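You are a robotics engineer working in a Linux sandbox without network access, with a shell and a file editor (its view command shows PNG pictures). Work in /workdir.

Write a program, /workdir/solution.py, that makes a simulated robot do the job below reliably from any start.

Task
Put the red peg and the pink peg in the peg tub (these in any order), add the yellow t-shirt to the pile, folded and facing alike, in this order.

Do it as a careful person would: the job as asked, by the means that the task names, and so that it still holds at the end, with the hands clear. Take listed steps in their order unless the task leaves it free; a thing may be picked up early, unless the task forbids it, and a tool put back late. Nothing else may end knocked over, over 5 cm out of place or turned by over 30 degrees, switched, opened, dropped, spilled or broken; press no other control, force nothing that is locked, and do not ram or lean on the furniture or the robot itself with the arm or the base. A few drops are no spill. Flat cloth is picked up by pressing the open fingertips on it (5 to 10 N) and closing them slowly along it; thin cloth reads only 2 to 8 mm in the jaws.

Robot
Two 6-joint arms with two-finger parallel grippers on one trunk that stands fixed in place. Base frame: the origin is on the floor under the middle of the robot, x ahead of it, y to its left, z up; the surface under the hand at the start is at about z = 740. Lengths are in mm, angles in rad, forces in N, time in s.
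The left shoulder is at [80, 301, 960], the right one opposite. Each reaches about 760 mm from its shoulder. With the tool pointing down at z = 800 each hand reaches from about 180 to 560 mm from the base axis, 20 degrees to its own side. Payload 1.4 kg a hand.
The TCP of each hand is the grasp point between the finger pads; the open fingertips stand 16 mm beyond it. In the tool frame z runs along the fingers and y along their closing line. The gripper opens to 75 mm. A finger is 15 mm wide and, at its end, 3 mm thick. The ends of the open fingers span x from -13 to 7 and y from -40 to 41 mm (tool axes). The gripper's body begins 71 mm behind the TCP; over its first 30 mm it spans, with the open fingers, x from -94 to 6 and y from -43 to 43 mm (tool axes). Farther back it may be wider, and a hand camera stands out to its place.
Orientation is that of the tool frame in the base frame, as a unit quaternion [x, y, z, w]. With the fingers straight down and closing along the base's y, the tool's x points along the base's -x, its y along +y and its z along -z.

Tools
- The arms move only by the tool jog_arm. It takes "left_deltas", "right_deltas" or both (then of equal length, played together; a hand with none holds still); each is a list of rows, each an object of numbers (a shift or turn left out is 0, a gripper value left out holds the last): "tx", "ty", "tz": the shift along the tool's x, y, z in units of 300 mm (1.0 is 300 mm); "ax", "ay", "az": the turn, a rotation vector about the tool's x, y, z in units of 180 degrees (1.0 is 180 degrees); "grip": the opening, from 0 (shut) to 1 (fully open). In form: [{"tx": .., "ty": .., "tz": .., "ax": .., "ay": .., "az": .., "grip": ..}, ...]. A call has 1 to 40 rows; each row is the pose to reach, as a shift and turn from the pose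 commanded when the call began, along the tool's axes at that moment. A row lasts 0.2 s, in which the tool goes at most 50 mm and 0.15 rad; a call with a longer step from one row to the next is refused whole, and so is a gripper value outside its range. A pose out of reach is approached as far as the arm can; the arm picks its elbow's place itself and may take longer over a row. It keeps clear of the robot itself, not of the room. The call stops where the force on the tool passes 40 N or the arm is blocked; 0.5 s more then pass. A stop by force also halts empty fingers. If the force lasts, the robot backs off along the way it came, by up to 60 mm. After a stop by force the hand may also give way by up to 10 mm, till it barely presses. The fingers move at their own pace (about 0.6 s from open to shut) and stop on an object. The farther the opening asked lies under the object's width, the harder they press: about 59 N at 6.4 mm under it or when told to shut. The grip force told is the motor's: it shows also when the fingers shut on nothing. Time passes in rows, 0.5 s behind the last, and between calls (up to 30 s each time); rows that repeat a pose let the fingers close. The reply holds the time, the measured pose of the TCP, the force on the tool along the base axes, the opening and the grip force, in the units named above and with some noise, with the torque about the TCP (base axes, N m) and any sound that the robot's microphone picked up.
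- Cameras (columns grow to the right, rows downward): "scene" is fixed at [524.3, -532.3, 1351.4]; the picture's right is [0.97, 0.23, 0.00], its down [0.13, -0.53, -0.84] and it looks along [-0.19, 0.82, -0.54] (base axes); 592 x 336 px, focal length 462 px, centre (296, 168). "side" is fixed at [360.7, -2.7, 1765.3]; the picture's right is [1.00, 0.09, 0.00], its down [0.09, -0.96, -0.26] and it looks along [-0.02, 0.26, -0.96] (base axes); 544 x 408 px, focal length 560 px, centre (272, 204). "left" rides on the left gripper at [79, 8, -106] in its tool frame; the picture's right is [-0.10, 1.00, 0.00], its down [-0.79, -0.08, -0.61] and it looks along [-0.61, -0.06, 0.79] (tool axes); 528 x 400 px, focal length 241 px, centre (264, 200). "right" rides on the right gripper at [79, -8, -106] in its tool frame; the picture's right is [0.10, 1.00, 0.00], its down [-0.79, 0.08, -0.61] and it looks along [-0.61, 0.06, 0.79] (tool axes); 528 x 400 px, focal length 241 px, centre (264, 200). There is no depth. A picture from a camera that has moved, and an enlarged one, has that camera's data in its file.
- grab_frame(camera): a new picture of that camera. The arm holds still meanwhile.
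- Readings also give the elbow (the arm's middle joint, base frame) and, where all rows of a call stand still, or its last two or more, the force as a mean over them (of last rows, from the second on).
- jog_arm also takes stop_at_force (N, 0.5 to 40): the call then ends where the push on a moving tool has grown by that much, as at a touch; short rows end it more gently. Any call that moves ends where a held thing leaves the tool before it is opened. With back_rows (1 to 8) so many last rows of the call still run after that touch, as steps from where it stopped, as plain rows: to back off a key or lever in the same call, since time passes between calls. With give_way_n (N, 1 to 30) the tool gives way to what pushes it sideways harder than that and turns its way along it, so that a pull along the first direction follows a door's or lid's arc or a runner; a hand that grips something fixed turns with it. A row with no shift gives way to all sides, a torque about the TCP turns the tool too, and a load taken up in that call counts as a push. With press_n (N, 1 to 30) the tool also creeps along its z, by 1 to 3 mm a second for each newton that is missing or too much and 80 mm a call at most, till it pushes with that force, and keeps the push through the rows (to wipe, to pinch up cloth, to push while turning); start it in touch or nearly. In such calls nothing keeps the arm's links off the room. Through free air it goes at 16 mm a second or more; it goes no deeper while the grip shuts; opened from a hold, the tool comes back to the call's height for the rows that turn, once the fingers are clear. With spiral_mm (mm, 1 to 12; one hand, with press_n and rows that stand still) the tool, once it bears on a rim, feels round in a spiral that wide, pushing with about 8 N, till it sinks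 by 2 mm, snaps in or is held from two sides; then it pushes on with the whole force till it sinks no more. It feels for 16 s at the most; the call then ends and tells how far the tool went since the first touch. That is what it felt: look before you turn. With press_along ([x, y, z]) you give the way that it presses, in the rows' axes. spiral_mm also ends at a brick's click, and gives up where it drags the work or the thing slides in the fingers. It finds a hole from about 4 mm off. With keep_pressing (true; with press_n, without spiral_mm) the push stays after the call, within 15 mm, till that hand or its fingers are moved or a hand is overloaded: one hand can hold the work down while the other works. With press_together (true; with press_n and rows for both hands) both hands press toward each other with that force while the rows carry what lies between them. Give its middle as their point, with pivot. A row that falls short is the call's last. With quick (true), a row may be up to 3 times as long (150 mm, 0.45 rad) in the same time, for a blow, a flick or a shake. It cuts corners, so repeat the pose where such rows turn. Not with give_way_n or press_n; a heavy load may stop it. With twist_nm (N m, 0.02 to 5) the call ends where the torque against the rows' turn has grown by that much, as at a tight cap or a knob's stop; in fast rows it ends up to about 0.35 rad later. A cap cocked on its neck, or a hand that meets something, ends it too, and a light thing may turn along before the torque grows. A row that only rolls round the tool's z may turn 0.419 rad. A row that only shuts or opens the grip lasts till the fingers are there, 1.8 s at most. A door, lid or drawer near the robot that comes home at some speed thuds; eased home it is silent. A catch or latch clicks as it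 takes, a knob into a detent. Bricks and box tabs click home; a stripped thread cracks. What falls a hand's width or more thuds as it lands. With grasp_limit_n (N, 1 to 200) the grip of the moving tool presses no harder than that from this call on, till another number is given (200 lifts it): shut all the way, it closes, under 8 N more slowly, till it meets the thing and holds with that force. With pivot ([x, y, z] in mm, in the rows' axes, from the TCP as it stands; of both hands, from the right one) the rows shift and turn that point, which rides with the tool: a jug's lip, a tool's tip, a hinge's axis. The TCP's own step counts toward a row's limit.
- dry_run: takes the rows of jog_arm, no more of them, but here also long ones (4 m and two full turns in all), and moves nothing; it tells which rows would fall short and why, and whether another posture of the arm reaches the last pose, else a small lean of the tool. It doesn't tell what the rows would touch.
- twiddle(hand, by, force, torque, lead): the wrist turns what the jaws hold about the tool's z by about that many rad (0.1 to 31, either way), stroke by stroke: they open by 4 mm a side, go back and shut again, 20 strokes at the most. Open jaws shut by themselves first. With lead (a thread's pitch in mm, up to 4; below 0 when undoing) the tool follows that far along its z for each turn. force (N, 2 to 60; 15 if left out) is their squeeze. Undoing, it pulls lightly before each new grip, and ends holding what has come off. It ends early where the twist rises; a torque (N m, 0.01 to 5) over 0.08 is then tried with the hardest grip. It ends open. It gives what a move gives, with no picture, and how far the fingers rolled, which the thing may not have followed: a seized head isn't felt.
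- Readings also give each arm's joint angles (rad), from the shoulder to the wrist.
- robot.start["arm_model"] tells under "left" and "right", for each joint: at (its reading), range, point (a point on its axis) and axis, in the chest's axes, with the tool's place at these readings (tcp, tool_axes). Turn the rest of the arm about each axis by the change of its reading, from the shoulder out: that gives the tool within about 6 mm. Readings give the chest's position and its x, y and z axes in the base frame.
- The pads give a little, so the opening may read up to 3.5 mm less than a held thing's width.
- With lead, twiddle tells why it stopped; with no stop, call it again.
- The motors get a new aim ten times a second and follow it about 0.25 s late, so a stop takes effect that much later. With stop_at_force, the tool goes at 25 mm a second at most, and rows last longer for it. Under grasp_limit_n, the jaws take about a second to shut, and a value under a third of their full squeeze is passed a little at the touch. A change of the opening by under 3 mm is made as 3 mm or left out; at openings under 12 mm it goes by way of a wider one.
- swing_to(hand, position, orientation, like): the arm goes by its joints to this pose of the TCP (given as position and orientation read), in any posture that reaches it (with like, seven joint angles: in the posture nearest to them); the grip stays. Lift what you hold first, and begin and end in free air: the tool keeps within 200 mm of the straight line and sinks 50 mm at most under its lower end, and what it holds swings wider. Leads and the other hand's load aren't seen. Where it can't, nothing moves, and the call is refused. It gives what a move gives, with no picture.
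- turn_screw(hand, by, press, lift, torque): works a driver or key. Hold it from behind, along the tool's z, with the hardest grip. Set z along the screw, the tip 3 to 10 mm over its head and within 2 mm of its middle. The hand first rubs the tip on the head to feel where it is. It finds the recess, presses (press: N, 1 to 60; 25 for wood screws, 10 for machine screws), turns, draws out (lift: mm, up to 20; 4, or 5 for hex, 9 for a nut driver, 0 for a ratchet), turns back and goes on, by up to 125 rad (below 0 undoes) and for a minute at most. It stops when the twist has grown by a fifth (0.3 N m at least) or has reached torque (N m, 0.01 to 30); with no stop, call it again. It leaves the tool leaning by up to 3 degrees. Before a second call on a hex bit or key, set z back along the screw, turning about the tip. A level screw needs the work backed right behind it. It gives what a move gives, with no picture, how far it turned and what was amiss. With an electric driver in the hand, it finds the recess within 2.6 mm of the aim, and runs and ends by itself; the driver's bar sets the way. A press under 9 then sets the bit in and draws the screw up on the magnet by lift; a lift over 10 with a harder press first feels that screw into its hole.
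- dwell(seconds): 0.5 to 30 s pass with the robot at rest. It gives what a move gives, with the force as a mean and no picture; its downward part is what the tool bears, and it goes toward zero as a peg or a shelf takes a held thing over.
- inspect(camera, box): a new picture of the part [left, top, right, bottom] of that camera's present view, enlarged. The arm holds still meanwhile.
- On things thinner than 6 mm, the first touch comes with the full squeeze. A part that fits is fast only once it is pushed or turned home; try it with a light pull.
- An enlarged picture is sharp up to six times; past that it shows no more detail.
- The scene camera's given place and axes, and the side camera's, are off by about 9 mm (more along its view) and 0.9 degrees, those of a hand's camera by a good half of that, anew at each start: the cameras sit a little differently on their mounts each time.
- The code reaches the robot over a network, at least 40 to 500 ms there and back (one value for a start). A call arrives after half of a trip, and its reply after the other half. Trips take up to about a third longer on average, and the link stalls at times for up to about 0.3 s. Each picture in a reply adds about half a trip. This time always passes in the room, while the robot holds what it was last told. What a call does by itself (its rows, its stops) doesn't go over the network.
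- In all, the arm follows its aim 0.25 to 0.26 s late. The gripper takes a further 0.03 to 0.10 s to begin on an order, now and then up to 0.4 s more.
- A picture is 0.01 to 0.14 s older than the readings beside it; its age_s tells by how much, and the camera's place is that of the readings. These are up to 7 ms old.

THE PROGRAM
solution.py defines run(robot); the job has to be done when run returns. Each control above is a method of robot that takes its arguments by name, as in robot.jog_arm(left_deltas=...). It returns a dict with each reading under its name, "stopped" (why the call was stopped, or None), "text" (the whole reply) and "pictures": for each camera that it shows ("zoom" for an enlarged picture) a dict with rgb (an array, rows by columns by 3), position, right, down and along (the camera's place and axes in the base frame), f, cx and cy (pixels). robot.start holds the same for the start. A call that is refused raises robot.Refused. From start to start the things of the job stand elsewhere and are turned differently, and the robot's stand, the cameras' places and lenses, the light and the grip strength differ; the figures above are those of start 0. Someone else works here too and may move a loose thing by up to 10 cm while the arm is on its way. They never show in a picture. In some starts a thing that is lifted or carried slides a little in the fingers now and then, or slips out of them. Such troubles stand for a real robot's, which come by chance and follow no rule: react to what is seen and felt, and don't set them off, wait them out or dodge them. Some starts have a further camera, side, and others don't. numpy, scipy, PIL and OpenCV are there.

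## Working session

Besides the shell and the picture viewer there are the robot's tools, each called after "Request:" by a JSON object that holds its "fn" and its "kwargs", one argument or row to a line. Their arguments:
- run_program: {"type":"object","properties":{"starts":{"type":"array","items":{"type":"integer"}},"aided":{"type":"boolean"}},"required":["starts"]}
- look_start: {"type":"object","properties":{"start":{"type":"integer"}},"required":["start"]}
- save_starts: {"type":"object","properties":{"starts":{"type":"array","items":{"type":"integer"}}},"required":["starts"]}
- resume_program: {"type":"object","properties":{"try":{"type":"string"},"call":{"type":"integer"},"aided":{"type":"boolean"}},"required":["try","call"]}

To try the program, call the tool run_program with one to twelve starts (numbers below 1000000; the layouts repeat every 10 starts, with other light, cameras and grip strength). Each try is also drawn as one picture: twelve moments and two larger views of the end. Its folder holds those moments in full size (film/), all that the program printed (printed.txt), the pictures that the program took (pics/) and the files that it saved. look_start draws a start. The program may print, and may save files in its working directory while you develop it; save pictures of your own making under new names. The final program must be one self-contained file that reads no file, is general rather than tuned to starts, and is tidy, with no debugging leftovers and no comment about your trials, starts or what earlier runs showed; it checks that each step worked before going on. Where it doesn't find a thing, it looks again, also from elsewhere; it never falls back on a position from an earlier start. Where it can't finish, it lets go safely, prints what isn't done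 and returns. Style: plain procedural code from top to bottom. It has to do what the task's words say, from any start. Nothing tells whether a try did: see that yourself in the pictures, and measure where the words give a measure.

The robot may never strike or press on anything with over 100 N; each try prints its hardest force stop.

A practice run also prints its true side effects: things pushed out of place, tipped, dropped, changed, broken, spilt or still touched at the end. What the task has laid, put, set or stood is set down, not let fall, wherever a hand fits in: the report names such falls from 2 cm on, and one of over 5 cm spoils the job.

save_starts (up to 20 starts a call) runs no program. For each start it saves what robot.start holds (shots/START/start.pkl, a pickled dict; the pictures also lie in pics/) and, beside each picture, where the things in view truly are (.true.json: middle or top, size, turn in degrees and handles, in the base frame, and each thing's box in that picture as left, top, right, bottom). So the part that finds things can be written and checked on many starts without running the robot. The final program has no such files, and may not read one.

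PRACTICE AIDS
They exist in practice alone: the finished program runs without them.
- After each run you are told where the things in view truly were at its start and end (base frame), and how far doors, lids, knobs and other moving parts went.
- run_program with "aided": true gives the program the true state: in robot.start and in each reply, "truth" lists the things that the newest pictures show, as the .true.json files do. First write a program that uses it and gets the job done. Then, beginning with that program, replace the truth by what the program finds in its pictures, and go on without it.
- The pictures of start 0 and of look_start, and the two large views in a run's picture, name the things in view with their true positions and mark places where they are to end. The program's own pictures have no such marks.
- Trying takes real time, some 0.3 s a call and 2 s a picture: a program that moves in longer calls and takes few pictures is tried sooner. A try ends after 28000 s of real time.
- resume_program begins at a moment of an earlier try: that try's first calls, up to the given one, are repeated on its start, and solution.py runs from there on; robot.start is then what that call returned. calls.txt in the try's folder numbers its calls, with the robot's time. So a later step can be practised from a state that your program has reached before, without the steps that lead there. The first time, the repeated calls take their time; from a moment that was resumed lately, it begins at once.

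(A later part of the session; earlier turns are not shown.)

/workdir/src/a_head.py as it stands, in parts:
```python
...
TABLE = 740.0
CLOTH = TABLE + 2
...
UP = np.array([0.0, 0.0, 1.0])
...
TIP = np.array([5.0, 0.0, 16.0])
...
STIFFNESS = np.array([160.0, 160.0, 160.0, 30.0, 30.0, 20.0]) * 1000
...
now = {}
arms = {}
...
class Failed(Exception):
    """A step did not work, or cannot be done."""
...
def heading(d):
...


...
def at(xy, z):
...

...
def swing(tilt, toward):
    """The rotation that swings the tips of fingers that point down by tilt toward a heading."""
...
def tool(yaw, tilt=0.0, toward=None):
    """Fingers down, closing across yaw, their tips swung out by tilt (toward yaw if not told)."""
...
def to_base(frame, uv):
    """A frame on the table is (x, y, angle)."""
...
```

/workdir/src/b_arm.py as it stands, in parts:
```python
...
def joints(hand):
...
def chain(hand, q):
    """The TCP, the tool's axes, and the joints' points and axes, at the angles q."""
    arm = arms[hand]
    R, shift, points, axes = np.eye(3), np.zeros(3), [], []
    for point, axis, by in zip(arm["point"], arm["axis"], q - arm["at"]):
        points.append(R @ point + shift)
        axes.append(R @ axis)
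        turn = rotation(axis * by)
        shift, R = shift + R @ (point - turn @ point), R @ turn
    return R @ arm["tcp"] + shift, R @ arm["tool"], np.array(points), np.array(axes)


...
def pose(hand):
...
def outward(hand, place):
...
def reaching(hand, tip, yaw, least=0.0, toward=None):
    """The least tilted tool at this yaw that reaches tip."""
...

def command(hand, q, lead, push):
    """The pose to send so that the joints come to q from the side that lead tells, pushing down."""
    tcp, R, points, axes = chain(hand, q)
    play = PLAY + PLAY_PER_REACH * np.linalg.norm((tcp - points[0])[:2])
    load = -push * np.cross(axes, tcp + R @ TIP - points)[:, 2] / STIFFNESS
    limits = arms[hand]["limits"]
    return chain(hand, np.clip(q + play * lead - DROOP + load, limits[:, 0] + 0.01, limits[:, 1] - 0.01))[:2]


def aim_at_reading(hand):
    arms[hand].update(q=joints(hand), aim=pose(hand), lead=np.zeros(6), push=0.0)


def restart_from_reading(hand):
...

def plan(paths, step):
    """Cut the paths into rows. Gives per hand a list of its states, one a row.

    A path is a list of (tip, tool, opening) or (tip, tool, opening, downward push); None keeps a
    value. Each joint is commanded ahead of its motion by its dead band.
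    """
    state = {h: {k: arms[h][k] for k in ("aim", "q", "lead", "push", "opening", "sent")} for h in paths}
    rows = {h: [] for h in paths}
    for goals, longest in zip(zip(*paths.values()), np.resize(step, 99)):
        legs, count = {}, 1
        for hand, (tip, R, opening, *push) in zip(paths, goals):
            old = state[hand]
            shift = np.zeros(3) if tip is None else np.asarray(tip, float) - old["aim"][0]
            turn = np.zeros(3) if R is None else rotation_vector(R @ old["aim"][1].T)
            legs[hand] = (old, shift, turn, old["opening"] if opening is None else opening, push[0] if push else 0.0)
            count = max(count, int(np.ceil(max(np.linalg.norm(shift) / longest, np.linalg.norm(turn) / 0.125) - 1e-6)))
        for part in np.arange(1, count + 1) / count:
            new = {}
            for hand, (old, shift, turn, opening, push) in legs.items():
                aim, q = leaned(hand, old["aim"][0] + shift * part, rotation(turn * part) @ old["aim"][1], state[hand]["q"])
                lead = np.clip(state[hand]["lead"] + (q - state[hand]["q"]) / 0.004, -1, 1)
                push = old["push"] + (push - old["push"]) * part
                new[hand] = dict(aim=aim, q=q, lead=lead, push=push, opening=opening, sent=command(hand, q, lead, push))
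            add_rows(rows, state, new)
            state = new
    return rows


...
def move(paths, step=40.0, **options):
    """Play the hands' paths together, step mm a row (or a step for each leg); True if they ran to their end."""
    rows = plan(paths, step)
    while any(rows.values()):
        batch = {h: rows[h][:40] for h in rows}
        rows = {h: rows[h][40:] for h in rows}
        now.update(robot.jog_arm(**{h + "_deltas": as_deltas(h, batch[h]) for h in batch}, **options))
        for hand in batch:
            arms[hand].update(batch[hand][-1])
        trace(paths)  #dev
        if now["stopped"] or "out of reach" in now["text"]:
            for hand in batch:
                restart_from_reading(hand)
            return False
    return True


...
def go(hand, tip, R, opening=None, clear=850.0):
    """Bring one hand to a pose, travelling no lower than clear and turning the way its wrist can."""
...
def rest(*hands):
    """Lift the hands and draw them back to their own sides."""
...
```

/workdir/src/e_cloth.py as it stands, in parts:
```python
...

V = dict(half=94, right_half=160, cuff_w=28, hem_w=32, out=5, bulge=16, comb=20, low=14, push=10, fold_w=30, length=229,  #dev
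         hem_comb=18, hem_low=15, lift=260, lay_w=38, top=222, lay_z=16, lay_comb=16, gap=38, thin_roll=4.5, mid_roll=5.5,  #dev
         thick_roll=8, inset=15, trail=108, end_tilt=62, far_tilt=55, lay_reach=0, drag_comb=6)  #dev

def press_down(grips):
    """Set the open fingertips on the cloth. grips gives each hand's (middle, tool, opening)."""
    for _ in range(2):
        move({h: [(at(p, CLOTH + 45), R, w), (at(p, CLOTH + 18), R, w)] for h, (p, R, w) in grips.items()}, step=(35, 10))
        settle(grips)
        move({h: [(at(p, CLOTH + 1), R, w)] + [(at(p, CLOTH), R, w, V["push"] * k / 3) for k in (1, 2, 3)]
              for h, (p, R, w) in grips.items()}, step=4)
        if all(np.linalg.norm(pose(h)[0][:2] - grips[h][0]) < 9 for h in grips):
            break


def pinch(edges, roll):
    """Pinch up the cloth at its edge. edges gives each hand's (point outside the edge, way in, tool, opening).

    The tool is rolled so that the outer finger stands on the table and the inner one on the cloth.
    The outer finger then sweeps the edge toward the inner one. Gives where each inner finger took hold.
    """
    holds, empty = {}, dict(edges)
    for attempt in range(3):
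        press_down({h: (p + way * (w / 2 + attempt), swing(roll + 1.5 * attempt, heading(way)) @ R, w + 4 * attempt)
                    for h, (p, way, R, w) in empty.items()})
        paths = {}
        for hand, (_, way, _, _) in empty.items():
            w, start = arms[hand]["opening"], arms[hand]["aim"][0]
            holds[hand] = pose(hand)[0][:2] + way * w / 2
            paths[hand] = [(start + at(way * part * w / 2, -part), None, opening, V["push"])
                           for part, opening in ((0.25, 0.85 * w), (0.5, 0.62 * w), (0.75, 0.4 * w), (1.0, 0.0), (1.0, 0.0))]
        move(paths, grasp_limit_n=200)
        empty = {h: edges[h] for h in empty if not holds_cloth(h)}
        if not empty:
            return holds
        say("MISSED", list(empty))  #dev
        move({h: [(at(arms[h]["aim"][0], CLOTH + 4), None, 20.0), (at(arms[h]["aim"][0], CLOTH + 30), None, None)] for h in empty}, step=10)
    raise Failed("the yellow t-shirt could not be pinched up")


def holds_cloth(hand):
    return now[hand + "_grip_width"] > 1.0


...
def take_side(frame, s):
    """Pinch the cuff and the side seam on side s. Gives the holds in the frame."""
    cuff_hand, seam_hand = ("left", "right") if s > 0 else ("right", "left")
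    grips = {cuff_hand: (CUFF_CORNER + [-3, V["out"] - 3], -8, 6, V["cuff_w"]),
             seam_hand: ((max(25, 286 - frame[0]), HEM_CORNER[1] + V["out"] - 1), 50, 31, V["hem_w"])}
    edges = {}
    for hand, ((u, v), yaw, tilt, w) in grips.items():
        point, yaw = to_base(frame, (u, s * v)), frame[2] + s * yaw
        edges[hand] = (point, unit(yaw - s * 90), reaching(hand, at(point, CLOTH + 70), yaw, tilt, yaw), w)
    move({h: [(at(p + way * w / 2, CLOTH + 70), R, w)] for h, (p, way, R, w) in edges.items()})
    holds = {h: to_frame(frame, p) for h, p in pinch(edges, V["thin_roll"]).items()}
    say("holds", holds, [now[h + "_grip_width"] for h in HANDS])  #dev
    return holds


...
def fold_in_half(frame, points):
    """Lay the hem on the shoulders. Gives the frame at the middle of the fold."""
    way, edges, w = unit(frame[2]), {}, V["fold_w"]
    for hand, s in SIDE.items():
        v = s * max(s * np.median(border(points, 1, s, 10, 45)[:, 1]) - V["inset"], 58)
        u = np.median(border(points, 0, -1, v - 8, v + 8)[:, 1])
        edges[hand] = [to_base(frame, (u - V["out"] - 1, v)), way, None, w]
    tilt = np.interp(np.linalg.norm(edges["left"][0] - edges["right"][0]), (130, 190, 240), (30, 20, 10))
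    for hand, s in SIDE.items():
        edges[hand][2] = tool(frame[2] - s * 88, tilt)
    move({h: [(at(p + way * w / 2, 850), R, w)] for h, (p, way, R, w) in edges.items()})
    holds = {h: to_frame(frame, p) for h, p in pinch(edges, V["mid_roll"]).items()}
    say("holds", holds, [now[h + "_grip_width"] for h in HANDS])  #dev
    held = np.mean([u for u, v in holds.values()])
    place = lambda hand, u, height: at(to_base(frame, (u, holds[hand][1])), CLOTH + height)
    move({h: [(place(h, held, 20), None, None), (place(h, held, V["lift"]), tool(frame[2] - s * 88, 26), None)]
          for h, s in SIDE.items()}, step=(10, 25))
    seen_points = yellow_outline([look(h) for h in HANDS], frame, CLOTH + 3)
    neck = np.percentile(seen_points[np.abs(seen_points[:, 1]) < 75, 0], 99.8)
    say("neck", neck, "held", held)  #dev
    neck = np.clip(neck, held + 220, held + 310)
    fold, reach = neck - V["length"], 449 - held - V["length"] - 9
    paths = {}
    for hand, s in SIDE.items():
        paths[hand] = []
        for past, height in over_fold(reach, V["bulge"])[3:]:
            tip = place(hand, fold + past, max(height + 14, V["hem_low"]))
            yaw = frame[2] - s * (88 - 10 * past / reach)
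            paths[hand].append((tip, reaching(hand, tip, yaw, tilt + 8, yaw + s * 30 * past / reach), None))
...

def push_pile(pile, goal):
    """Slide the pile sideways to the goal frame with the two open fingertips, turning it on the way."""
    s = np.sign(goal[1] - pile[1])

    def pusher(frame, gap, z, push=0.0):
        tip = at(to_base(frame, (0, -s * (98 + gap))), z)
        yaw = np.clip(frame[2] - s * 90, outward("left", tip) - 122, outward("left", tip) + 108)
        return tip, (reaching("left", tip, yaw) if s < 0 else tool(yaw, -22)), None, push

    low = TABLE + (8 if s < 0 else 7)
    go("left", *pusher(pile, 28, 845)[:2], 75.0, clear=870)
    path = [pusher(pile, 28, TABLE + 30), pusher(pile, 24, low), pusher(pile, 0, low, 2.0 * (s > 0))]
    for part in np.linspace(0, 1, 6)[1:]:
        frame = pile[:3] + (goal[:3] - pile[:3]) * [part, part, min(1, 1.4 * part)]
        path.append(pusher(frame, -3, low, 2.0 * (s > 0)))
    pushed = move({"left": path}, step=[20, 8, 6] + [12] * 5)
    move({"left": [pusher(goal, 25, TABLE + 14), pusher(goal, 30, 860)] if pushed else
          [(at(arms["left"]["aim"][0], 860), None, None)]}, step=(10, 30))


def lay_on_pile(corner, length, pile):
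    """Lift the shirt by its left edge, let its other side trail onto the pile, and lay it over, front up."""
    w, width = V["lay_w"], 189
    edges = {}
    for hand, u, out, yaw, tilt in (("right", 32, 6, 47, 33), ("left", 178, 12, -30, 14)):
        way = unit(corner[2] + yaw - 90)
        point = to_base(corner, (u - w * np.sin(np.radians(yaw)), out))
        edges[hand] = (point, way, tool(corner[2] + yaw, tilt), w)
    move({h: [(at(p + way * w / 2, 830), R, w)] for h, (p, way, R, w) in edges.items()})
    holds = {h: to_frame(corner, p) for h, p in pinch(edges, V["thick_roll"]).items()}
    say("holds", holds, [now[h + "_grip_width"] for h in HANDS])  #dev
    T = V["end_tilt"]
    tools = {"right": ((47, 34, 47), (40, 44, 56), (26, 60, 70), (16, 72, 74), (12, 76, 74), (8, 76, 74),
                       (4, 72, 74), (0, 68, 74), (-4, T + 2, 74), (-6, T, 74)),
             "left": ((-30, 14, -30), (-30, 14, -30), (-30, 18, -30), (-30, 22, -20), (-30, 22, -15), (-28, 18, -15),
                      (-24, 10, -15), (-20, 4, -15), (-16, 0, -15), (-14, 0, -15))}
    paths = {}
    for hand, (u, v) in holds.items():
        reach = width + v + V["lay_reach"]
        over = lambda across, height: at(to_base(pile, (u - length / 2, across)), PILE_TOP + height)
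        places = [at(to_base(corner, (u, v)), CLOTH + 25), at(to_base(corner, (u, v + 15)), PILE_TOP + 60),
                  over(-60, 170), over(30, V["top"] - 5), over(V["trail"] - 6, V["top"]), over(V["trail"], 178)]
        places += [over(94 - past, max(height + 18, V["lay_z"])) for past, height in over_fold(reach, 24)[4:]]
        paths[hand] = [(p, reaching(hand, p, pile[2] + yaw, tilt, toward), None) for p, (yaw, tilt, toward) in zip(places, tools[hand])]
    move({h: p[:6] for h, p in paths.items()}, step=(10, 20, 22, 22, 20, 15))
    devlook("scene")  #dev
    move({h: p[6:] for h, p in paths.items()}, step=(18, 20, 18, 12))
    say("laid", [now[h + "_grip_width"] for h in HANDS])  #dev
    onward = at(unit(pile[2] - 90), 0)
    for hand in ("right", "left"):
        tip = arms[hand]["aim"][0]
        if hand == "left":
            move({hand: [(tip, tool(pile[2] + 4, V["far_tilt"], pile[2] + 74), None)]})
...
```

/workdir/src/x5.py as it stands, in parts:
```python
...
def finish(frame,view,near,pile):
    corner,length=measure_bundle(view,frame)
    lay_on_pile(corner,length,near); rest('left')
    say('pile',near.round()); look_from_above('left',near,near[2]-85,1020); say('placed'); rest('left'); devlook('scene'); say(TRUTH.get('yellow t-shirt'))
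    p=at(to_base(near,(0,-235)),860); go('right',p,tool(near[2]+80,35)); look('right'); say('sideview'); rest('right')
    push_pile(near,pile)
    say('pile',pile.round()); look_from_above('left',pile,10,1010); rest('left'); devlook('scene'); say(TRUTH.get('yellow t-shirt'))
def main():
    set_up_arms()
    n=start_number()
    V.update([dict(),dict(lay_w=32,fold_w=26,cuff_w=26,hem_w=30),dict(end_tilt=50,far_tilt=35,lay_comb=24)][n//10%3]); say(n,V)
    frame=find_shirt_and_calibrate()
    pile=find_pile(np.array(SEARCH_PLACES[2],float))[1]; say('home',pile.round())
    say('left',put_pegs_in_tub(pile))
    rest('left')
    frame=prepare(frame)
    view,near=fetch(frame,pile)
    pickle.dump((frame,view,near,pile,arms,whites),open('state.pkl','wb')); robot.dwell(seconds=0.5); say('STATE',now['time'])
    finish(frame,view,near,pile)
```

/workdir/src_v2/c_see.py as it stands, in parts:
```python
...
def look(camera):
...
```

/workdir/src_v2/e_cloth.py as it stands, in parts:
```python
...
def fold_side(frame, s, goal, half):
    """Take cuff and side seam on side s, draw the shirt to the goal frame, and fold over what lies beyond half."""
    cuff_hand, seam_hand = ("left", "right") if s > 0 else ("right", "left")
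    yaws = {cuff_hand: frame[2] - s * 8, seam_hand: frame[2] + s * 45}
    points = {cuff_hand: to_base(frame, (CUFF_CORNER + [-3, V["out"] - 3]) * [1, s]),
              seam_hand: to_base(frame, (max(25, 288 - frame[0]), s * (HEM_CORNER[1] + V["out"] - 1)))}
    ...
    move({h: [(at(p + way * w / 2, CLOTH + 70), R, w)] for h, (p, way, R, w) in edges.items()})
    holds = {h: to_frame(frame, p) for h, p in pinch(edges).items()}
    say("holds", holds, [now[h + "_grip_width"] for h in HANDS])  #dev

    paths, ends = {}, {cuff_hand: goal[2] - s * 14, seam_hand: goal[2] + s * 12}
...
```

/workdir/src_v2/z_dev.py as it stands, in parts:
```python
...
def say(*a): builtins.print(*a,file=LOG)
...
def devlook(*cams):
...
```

View /workdir/v/p.png

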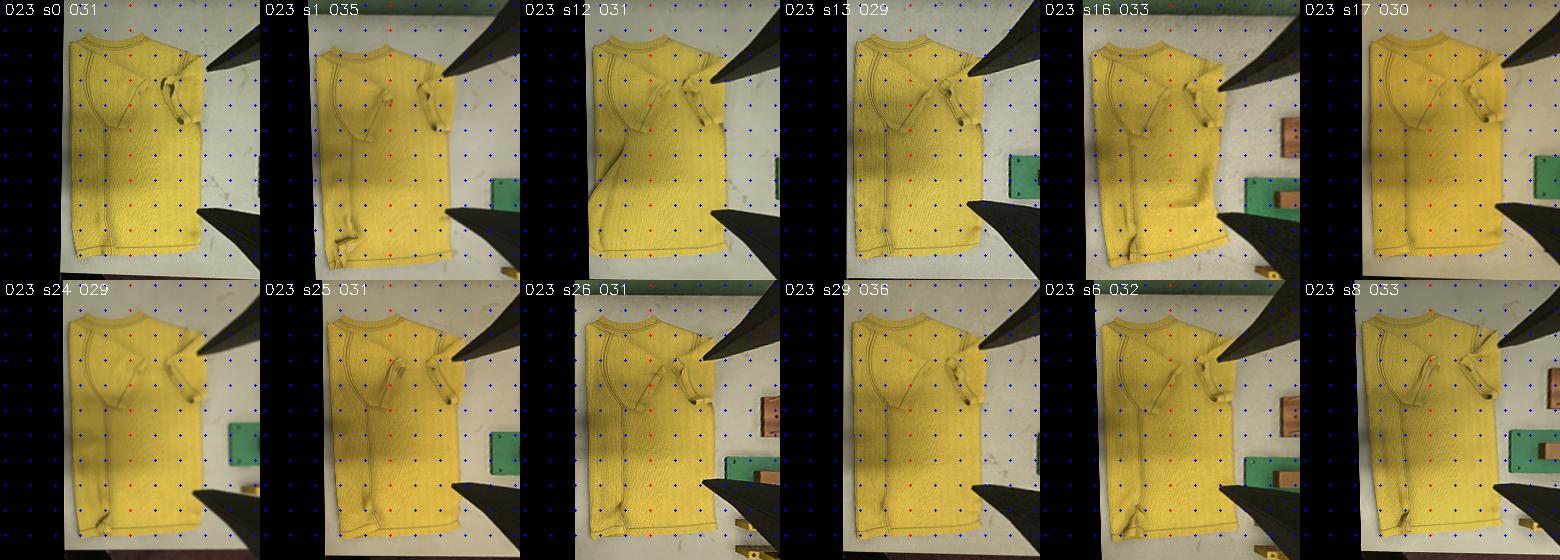

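```bash
cd /workdir && rm -rf src_v3 && cp -r src src_v3 && python3 - <<'E'
import re
p='src/b_arm.py'; s=open(p).read()
s=s.replace('''def command(hand, q, lead, push):
    """The pose to send so that the joints come to q from the side that lead tells, pushing down."""''','''def command(hand, q, lead, push):
    """The pose to send so that the joints come to q from the side that lead tells, the fingertips pushing."""''')
s=s.replace("load = -push * np.cross(axes, tcp + R @ TIP - points)[:, 2] / STIFFNESS","load = np.cross(axes, tcp + R @ TIP - points) @ push / STIFFNESS")
s=s.replace("lead=np.zeros(6), push=0.0)","lead=np.zeros(6), push=np.zeros(3))")
s=s.replace("(tip, tool, opening, downward push)","(tip, tool, opening, force to push with)")
s=s.replace("push[0] if push else 0.0)","push[0] if push else np.zeros(3))")
s=s.replace('''        if now["stopped"] or "out of reach" in now["text"]:
            for hand in batch:
                restart_from_reading(hand)
            return False
    return True
''','''        if now["stopped"]:
            for hand in batch:
                restart_from_reading(hand)
            return False
        if "out of reach" in now["text"] and any([fell_short(hand, 15) for hand in batch]):
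            return False
    return True
''')
s=s.replace('''def plan(paths, step):''','''def fell_short(hand, within):
    """Whether the hand is off its aim; if so, it goes on from where it is."""
    arm = arms[hand]
    if np.linalg.norm(pose(hand)[0] - arm["aim"][0]) <= within:
        return False
    arm.update(q=joints(hand), aim=pose(hand), sent=command(hand, joints(hand), arm["lead"], arm["push"]))
    return True


def plan(paths, step):''')
s=s[:s.index('''        arm = arms[hand]
        if np.linalg.norm(pose(hand)[0] - arm["aim"][0]) > 8:''')]+"        fell_short(hand, 8)\n"
open(p,'w').write(s)

p='src/e_cloth.py'; s=open(p).read()
s=s.replace("hem_comb=18, hem_low=15, lift=260, lay_w=38, top=222, lay_z=16, lay_comb=16, gap=38, thin_roll=4.5, mid_roll=5.5,","hem_comb=18, hem_low=15, lift=260, lay_w=42, top=242, lay_z=16, lay_comb=20, gap=40, thin_roll=3.5, mid_roll=4.5, sweep=8,")
s=s.replace("thick_roll=8, inset=15,","thick_roll=12.5, inset=15,")
s=s.replace("cuff_w=28, hem_w=32","cuff_w=28, hem_w=34")
s=s.replace('[(at(p, CLOTH), R, w, V["push"] * k / 3) for k in (1, 2, 3)]','[(at(p, CLOTH), R, w, -UP * V["push"] * k / 3) for k in (1, 2, 3)]')
a=s.index("def pinch("); b=s.index("def holds_cloth")
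s=s[:a]+'''def pinch(edges):
    """Pinch up the cloth at its edge. edges gives each hand's (point outside the edge, way in, tool, opening, roll).

    The tool is rolled so that the outer finger stands on the table and the inner one on the cloth, the more
    the nearer they come. The outer finger sweeps the edge to the inner one. Gives where each inner finger took hold.
    """
    holds, empty = {}, dict(edges)
    for wider, more in ((0, 0), (4, -3), (8, 2)):
        grips = {h: (p, way, R, w + wider, roll + more) for h, (p, way, R, w, roll) in empty.items()}
        press_down({h: (p + way * w / 2, swing(roll, heading(way)) @ R, w) for h, (p, way, R, w, roll) in grips.items()})
        paths = {}
        for hand, (_, way, R, w, roll) in grips.items():
            start = arms[hand]["aim"][0]
            holds[hand] = pose(hand)[0][:2] + way * w / 2
            paths[hand] = [(start + at(way * part * w / 2, -part), swing(roll / max(gap, 0.5), heading(way)) @ R, gap * w,
                            at(way * V["sweep"] * sweep, -V["push"])) for part, gap, sweep in
                           ((0.1, 0.9, 0.7), (0.3, 0.72, 1), (0.5, 0.54, 1), (0.7, 0.36, 1), (1, 0, 0.7), (1, 0, 0.3))]
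        move(paths, grasp_limit_n=200)
        empty = {h: edges[h] for h in empty if not holds_cloth(h, 1.4)}
        if not empty:
            return holds
        say("MISSED", list(empty))  #dev
        move({h: [(at(arms[h]["aim"][0], CLOTH + 4), None, 20.0), (at(arms[h]["aim"][0], CLOTH + 30), None, None)] for h in empty}, step=10)
    raise Failed("the yellow t-shirt could not be pinched up")


'''+s[b:]
s=s.replace('''def holds_cloth(hand):
    return now[hand + "_grip_width"] > 1.0''','''def holds_cloth(hand, least=0.9):
    return now[hand + "_grip_width"] > least''')
s=s.replace('''reaching(hand, at(point, CLOTH + 70), yaw, tilt, yaw), w)''','''reaching(hand, at(point, CLOTH + 70), yaw, tilt, yaw), w, V["thin_roll"])''')
s=s.replace("for h, (p, way, R, w) in edges.items()","for h, (p, way, R, w, _) in edges.items()")
s=s.replace('pinch(edges, V["thin_roll"])','pinch(edges)').replace('pinch(edges, V["mid_roll"])','pinch(edges)').replace('pinch(edges, V["thick_roll"])','pinch(edges)')
s=s.replace('''v)), way, None, w]''','''v)), way, None, w, V["mid_roll"]]''')
s=s.replace('''    move({h: [(place(h, held, 20), None, None), (place(h, held, V["lift"]), tool(frame[2] - s * 88, 26), None)]''','''    above = max(held, 287 - frame[0])
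    move({h: [(place(h, held, 20), None, None), (place(h, above, V["lift"]), tool(frame[2] - s * 88, 26), None)]''')
s=s.replace("np.clip(neck, held + 220, held + 310)","np.clip(neck, above + 220, above + 310)")
a=s.index("def push_pile("); b=s.index("def lay_on_pile")
s=s[:a]+'''def push_pile(pile, goal):
    """Slide the pile sideways to the goal frame with the two open fingertips, turning it on the way."""
    s = np.sign(goal[1] - pile[1])

    def pusher(frame, gap, z):
        tip = at(to_base(frame, (0, -s * (96 + gap))), z)
        yaw = np.clip(frame[2] - s * 90, outward("left", tip) - 122, outward("left", tip) + 108)
        return tip, (reaching("left", tip, yaw) if s < 0 else tool(yaw, -11)), None

    low = TABLE + (9 if s < 0 else 13)
    go("left", *pusher(pile, 32, 845)[:2], 75.0, clear=870)
    path = [pusher(pile, 32, TABLE + 30), pusher(pile, 26, low), pusher(pile, 0, low)]
    for part in np.linspace(0, 1, 6)[1:]:
        frame = pile[:3] + (goal[:3] - pile[:3]) * [part, part, min(1, 1.4 * part)]
        path.append(pusher(frame, -1, low))
    pushed = move({"left": path}, step=[20, 8, 6] + [12] * 5)
    move({"left": [pusher(goal, 27, TABLE + 16), pusher(goal, 32, 860)] if pushed else
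          [(at(arms["left"]["aim"][0], 860), None, None)]}, step=(10, 30))


'''+s[b:]
s=s.replace('''for hand, u, out, yaw, tilt in (("right", 32, 6, 47, 33), ("left", 178, 12, -30, 14)):''','''for hand, u, out, yaw, tilt, roll in (("right", 32, 5, 47, 33, 0.66), ("left", 178, 8, -30, 14, 1)):''')
s=s.replace('''tool(corner[2] + yaw, tilt), w)''','''tool(corner[2] + yaw, tilt), w, roll * V["thick_roll"])''')
s=s.replace('''over(-60, 170), over(30, V["top"] - 5), over(V["trail"] - 6, V["top"]), over(V["trail"], 178)]''','''over(-60, 190 + v), over(30, V["top"] + v - 5), over(V["trail"] - 6, V["top"] + v), over(V["trail"], 198 + v)]''')
s=s.replace('''places = [at(to_base(corner, (u, v)), CLOTH + 25)''','''places = [at(to_base(corner, (u, v)), CLOTH + 35)''')
s=s.replace('''    move({h: p[:6] for h, p in paths.items()}, step=(10, 20, 22, 22, 20, 15))''','''    move({h: p[:1] for h, p in paths.items()}, step=10)
    look("left"); say("lifted")  #dev
    move({h: p[1:6] for h, p in paths.items()}, step=(20, 22, 22, 20, 15))''')
open(p,'w').write(s)
p='src/x5.py'; s=open(p).read()
s=s.replace("V.update([dict(),dict(lay_w=32,fold_w=26,cuff_w=26,hem_w=30),dict(end_tilt=50,far_tilt=35,lay_comb=24)][n//10%3])","V.update([dict(),dict(end_tilt=50,far_tilt=35,lay_comb=26)][n//10%2])")
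s=s.replace("""    p=at(to_base(near,(0,-235)),860); go('right',p,tool(near[2]+80,35)); look('right'); say('sideview'); rest('right')\n""","""    p=at(to_base(near,(0,-215)),860); go('right',p,tool(near[2]+80,35)); look('right'); say('sideview'); rest('right')\n""")
s=s.replace("devlook('scene'); say(TRUTH.get('yellow t-shirt'))\ndef main","say('final'); devlook('scene'); say(TRUTH.get('yellow t-shirt'))\ndef main")
open(p,'w').write(s)
E
./mk.sh x5.py && python3 mock.py > /tmp/mock.txt 2>&1; grep -nE "Traceback|Error|Failed|!!" /tmp/mock.txt | head; python3 clear.py; cat src/x6.py
```

```text
== (259, 150)
press_down:826 hands (149, [[587, 280, 750], [292, 180, 751]]) low (19, 'right') minx (177, 'right')
pinch:849 hands (126, [[573, 246, 732], [315, 148, 739]]) low (17, 'right') minx (187, 'right')
lay_on_pile:1039 hands (32, [[483, 113, 840], [316, 124, 842]]) low (127, 'right') minx (999,)
press_down:826 hands (67, [[485, 123, 757], [307, 111, 757]]) low (19, 'right') minx (182, 'right')
pinch:849 hands (55, [[467, 95, 750], [325, 78, 739]]) low (20, 'right') minx (189, 'right')
lay_on_pile:1055 hands (22, [[471, 100, 805], [330, 105, 807]]) low (48, 'right') minx (202, 'right')
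lay_on_pile:1057 hands (32, [[485, 104, 831], [330, 107, 824]]) low (98, 'right') minx (999,)
== (200, 150)
press_down:826 hands (149, [[587, 280, 750], [292, 180, 751]]) low (19, 'right') minx (177, 'right')
pinch:849 hands (126, [[573, 246, 732], [315, 148, 739]]) low (17, 'right') minx (187, 'right')
lay_on_pile:1039 hands (32, [[483, 113, 840], [316, 124, 842]]) low (127, 'right') minx (999,)
press_down:826 hands (67, [[485, 123, 757], [307, 111, 757]]) low (19, 'right') minx (182, 'right')
pinch:849 hands (55, [[467, 95, 750], [325, 78, 739]]) low (20, 'right') minx (189, 'right')
lay_on_pile:1055 hands (22, [[471, 100, 805], [330, 105, 807]]) low (48, 'right') minx (202, 'right')
lay_on_pile:1057 hands (32, [[485, 104, 831], [330, 107, 824]]) low (98, 'right') minx (999,)
== (209, 100)
press_down:826 hands (149, [[587, 273, 754], [293, 172, 755]]) low (20, 'right') minx (177, 'right')
pinch:849 hands (127, [[572, 238, 730], [314, 139, 737]]) low (18, 'right') minx (187, 'right')
lay_on_pile:1039 hands (32, [[483, 105, 840], [316, 116, 843]]) low (128, 'right') minx (999,)
press_down:826 hands (67, [[485, 115, 757], [307, 103, 758]]) low (20, 'right') minx (181, 'right')
pinch:849 hands (55, [[467, 87, 749], [324, 70, 739]]) low (21, 'right') minx (189, 'right')
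lay_on_pile:1055 hands (22, [[471, 92, 805], [330, 97, 807]]) low (48, 'right') minx (202, 'right')
lay_on_pile:1057 hands (31, [[485, 96, 831], [330, 99, 823]]) low (97, 'right') minx (999,)
== (245, 50)
press_down:826 hands (149, [[587, 273, 754], [293, 172, 755]]) low (20, 'right') minx (177, 'right')
pinch:849 hands (127, [[572, 238, 730], [314, 139, 737]]) low (18, 'right') minx (187, 'right')
lay_on_pile:1039 hands (32, [[483, 105, 840], [316, 116, 843]]) low (128, 'right') minx (999,)
press_down:826 hands (67, [[485, 115, 757], [307, 103, 758]]) low (20, 'right') minx (181, 'right')
pinch:849 hands (55, [[467, 87, 749], [324, 70, 739]]) low (21, 'right') minx (189, 'right')
lay_on_pile:1055 hands (22, [[471, 92, 805], [330, 97, 807]]) low (48, 'right') minx (202, 'right')
lay_on_pile:1057 hands (31, [[485, 96, 831], [330, 99, 823]]) low (97, 'right') minx (999,)
import re
def main():
    set_up_arms(); rest(*HANDS)
    data=pickle.load(open('/workdir/poses.pkl','rb'))
    for key,calls in list(data.items())[start_number()::4]:
        say('==',key)
        for name,rs in calls:
            if not name.startswith(('fold','press','pinch','lay','take','drag','let_go','push')): continue
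            bad=[]
            for r in rs[::2]+rs[-1:]:
                res=[]
                for m in (0,20):
                    rows={h:[dict(sent=(r[h][0]+[0,SIDE[h]*k,k/3],r[h][1]),opening=r[h][2]*75) for k in (90,-m/2 if min(r['left'][0][1]-r['right'][0][1],999)<300 else 0)] for h in HANDS}
                    for h in HANDS: rows[h][1]['sent'][0][2]=r[h][0][2]; rows[h][1]['sent'][0][0]-=m/2*(r[h][0][0]<350)
                    try: t=robot.dry_run(**{h+'_deltas':as_deltas(h,rows[h]) for h in HANDS})['text']
                    except Exception as e: t='REFUSED '+str(e)
                    if re.search(r'short: row (1, )?2',t) or 'REF' in t:
                        bad.append((m,[r[h][0].round().astype(int).tolist() for h in HANDS],re.findall(r'(left|right) hand would fall short: row ([\d, ]+)\(row \d: ([^;]*); short by (\d+)',t) or t)); break
            if bad: say(name,len(bad),'of',len(rs[::2])+1,min(bad,key=lambda b:b[0]))
```

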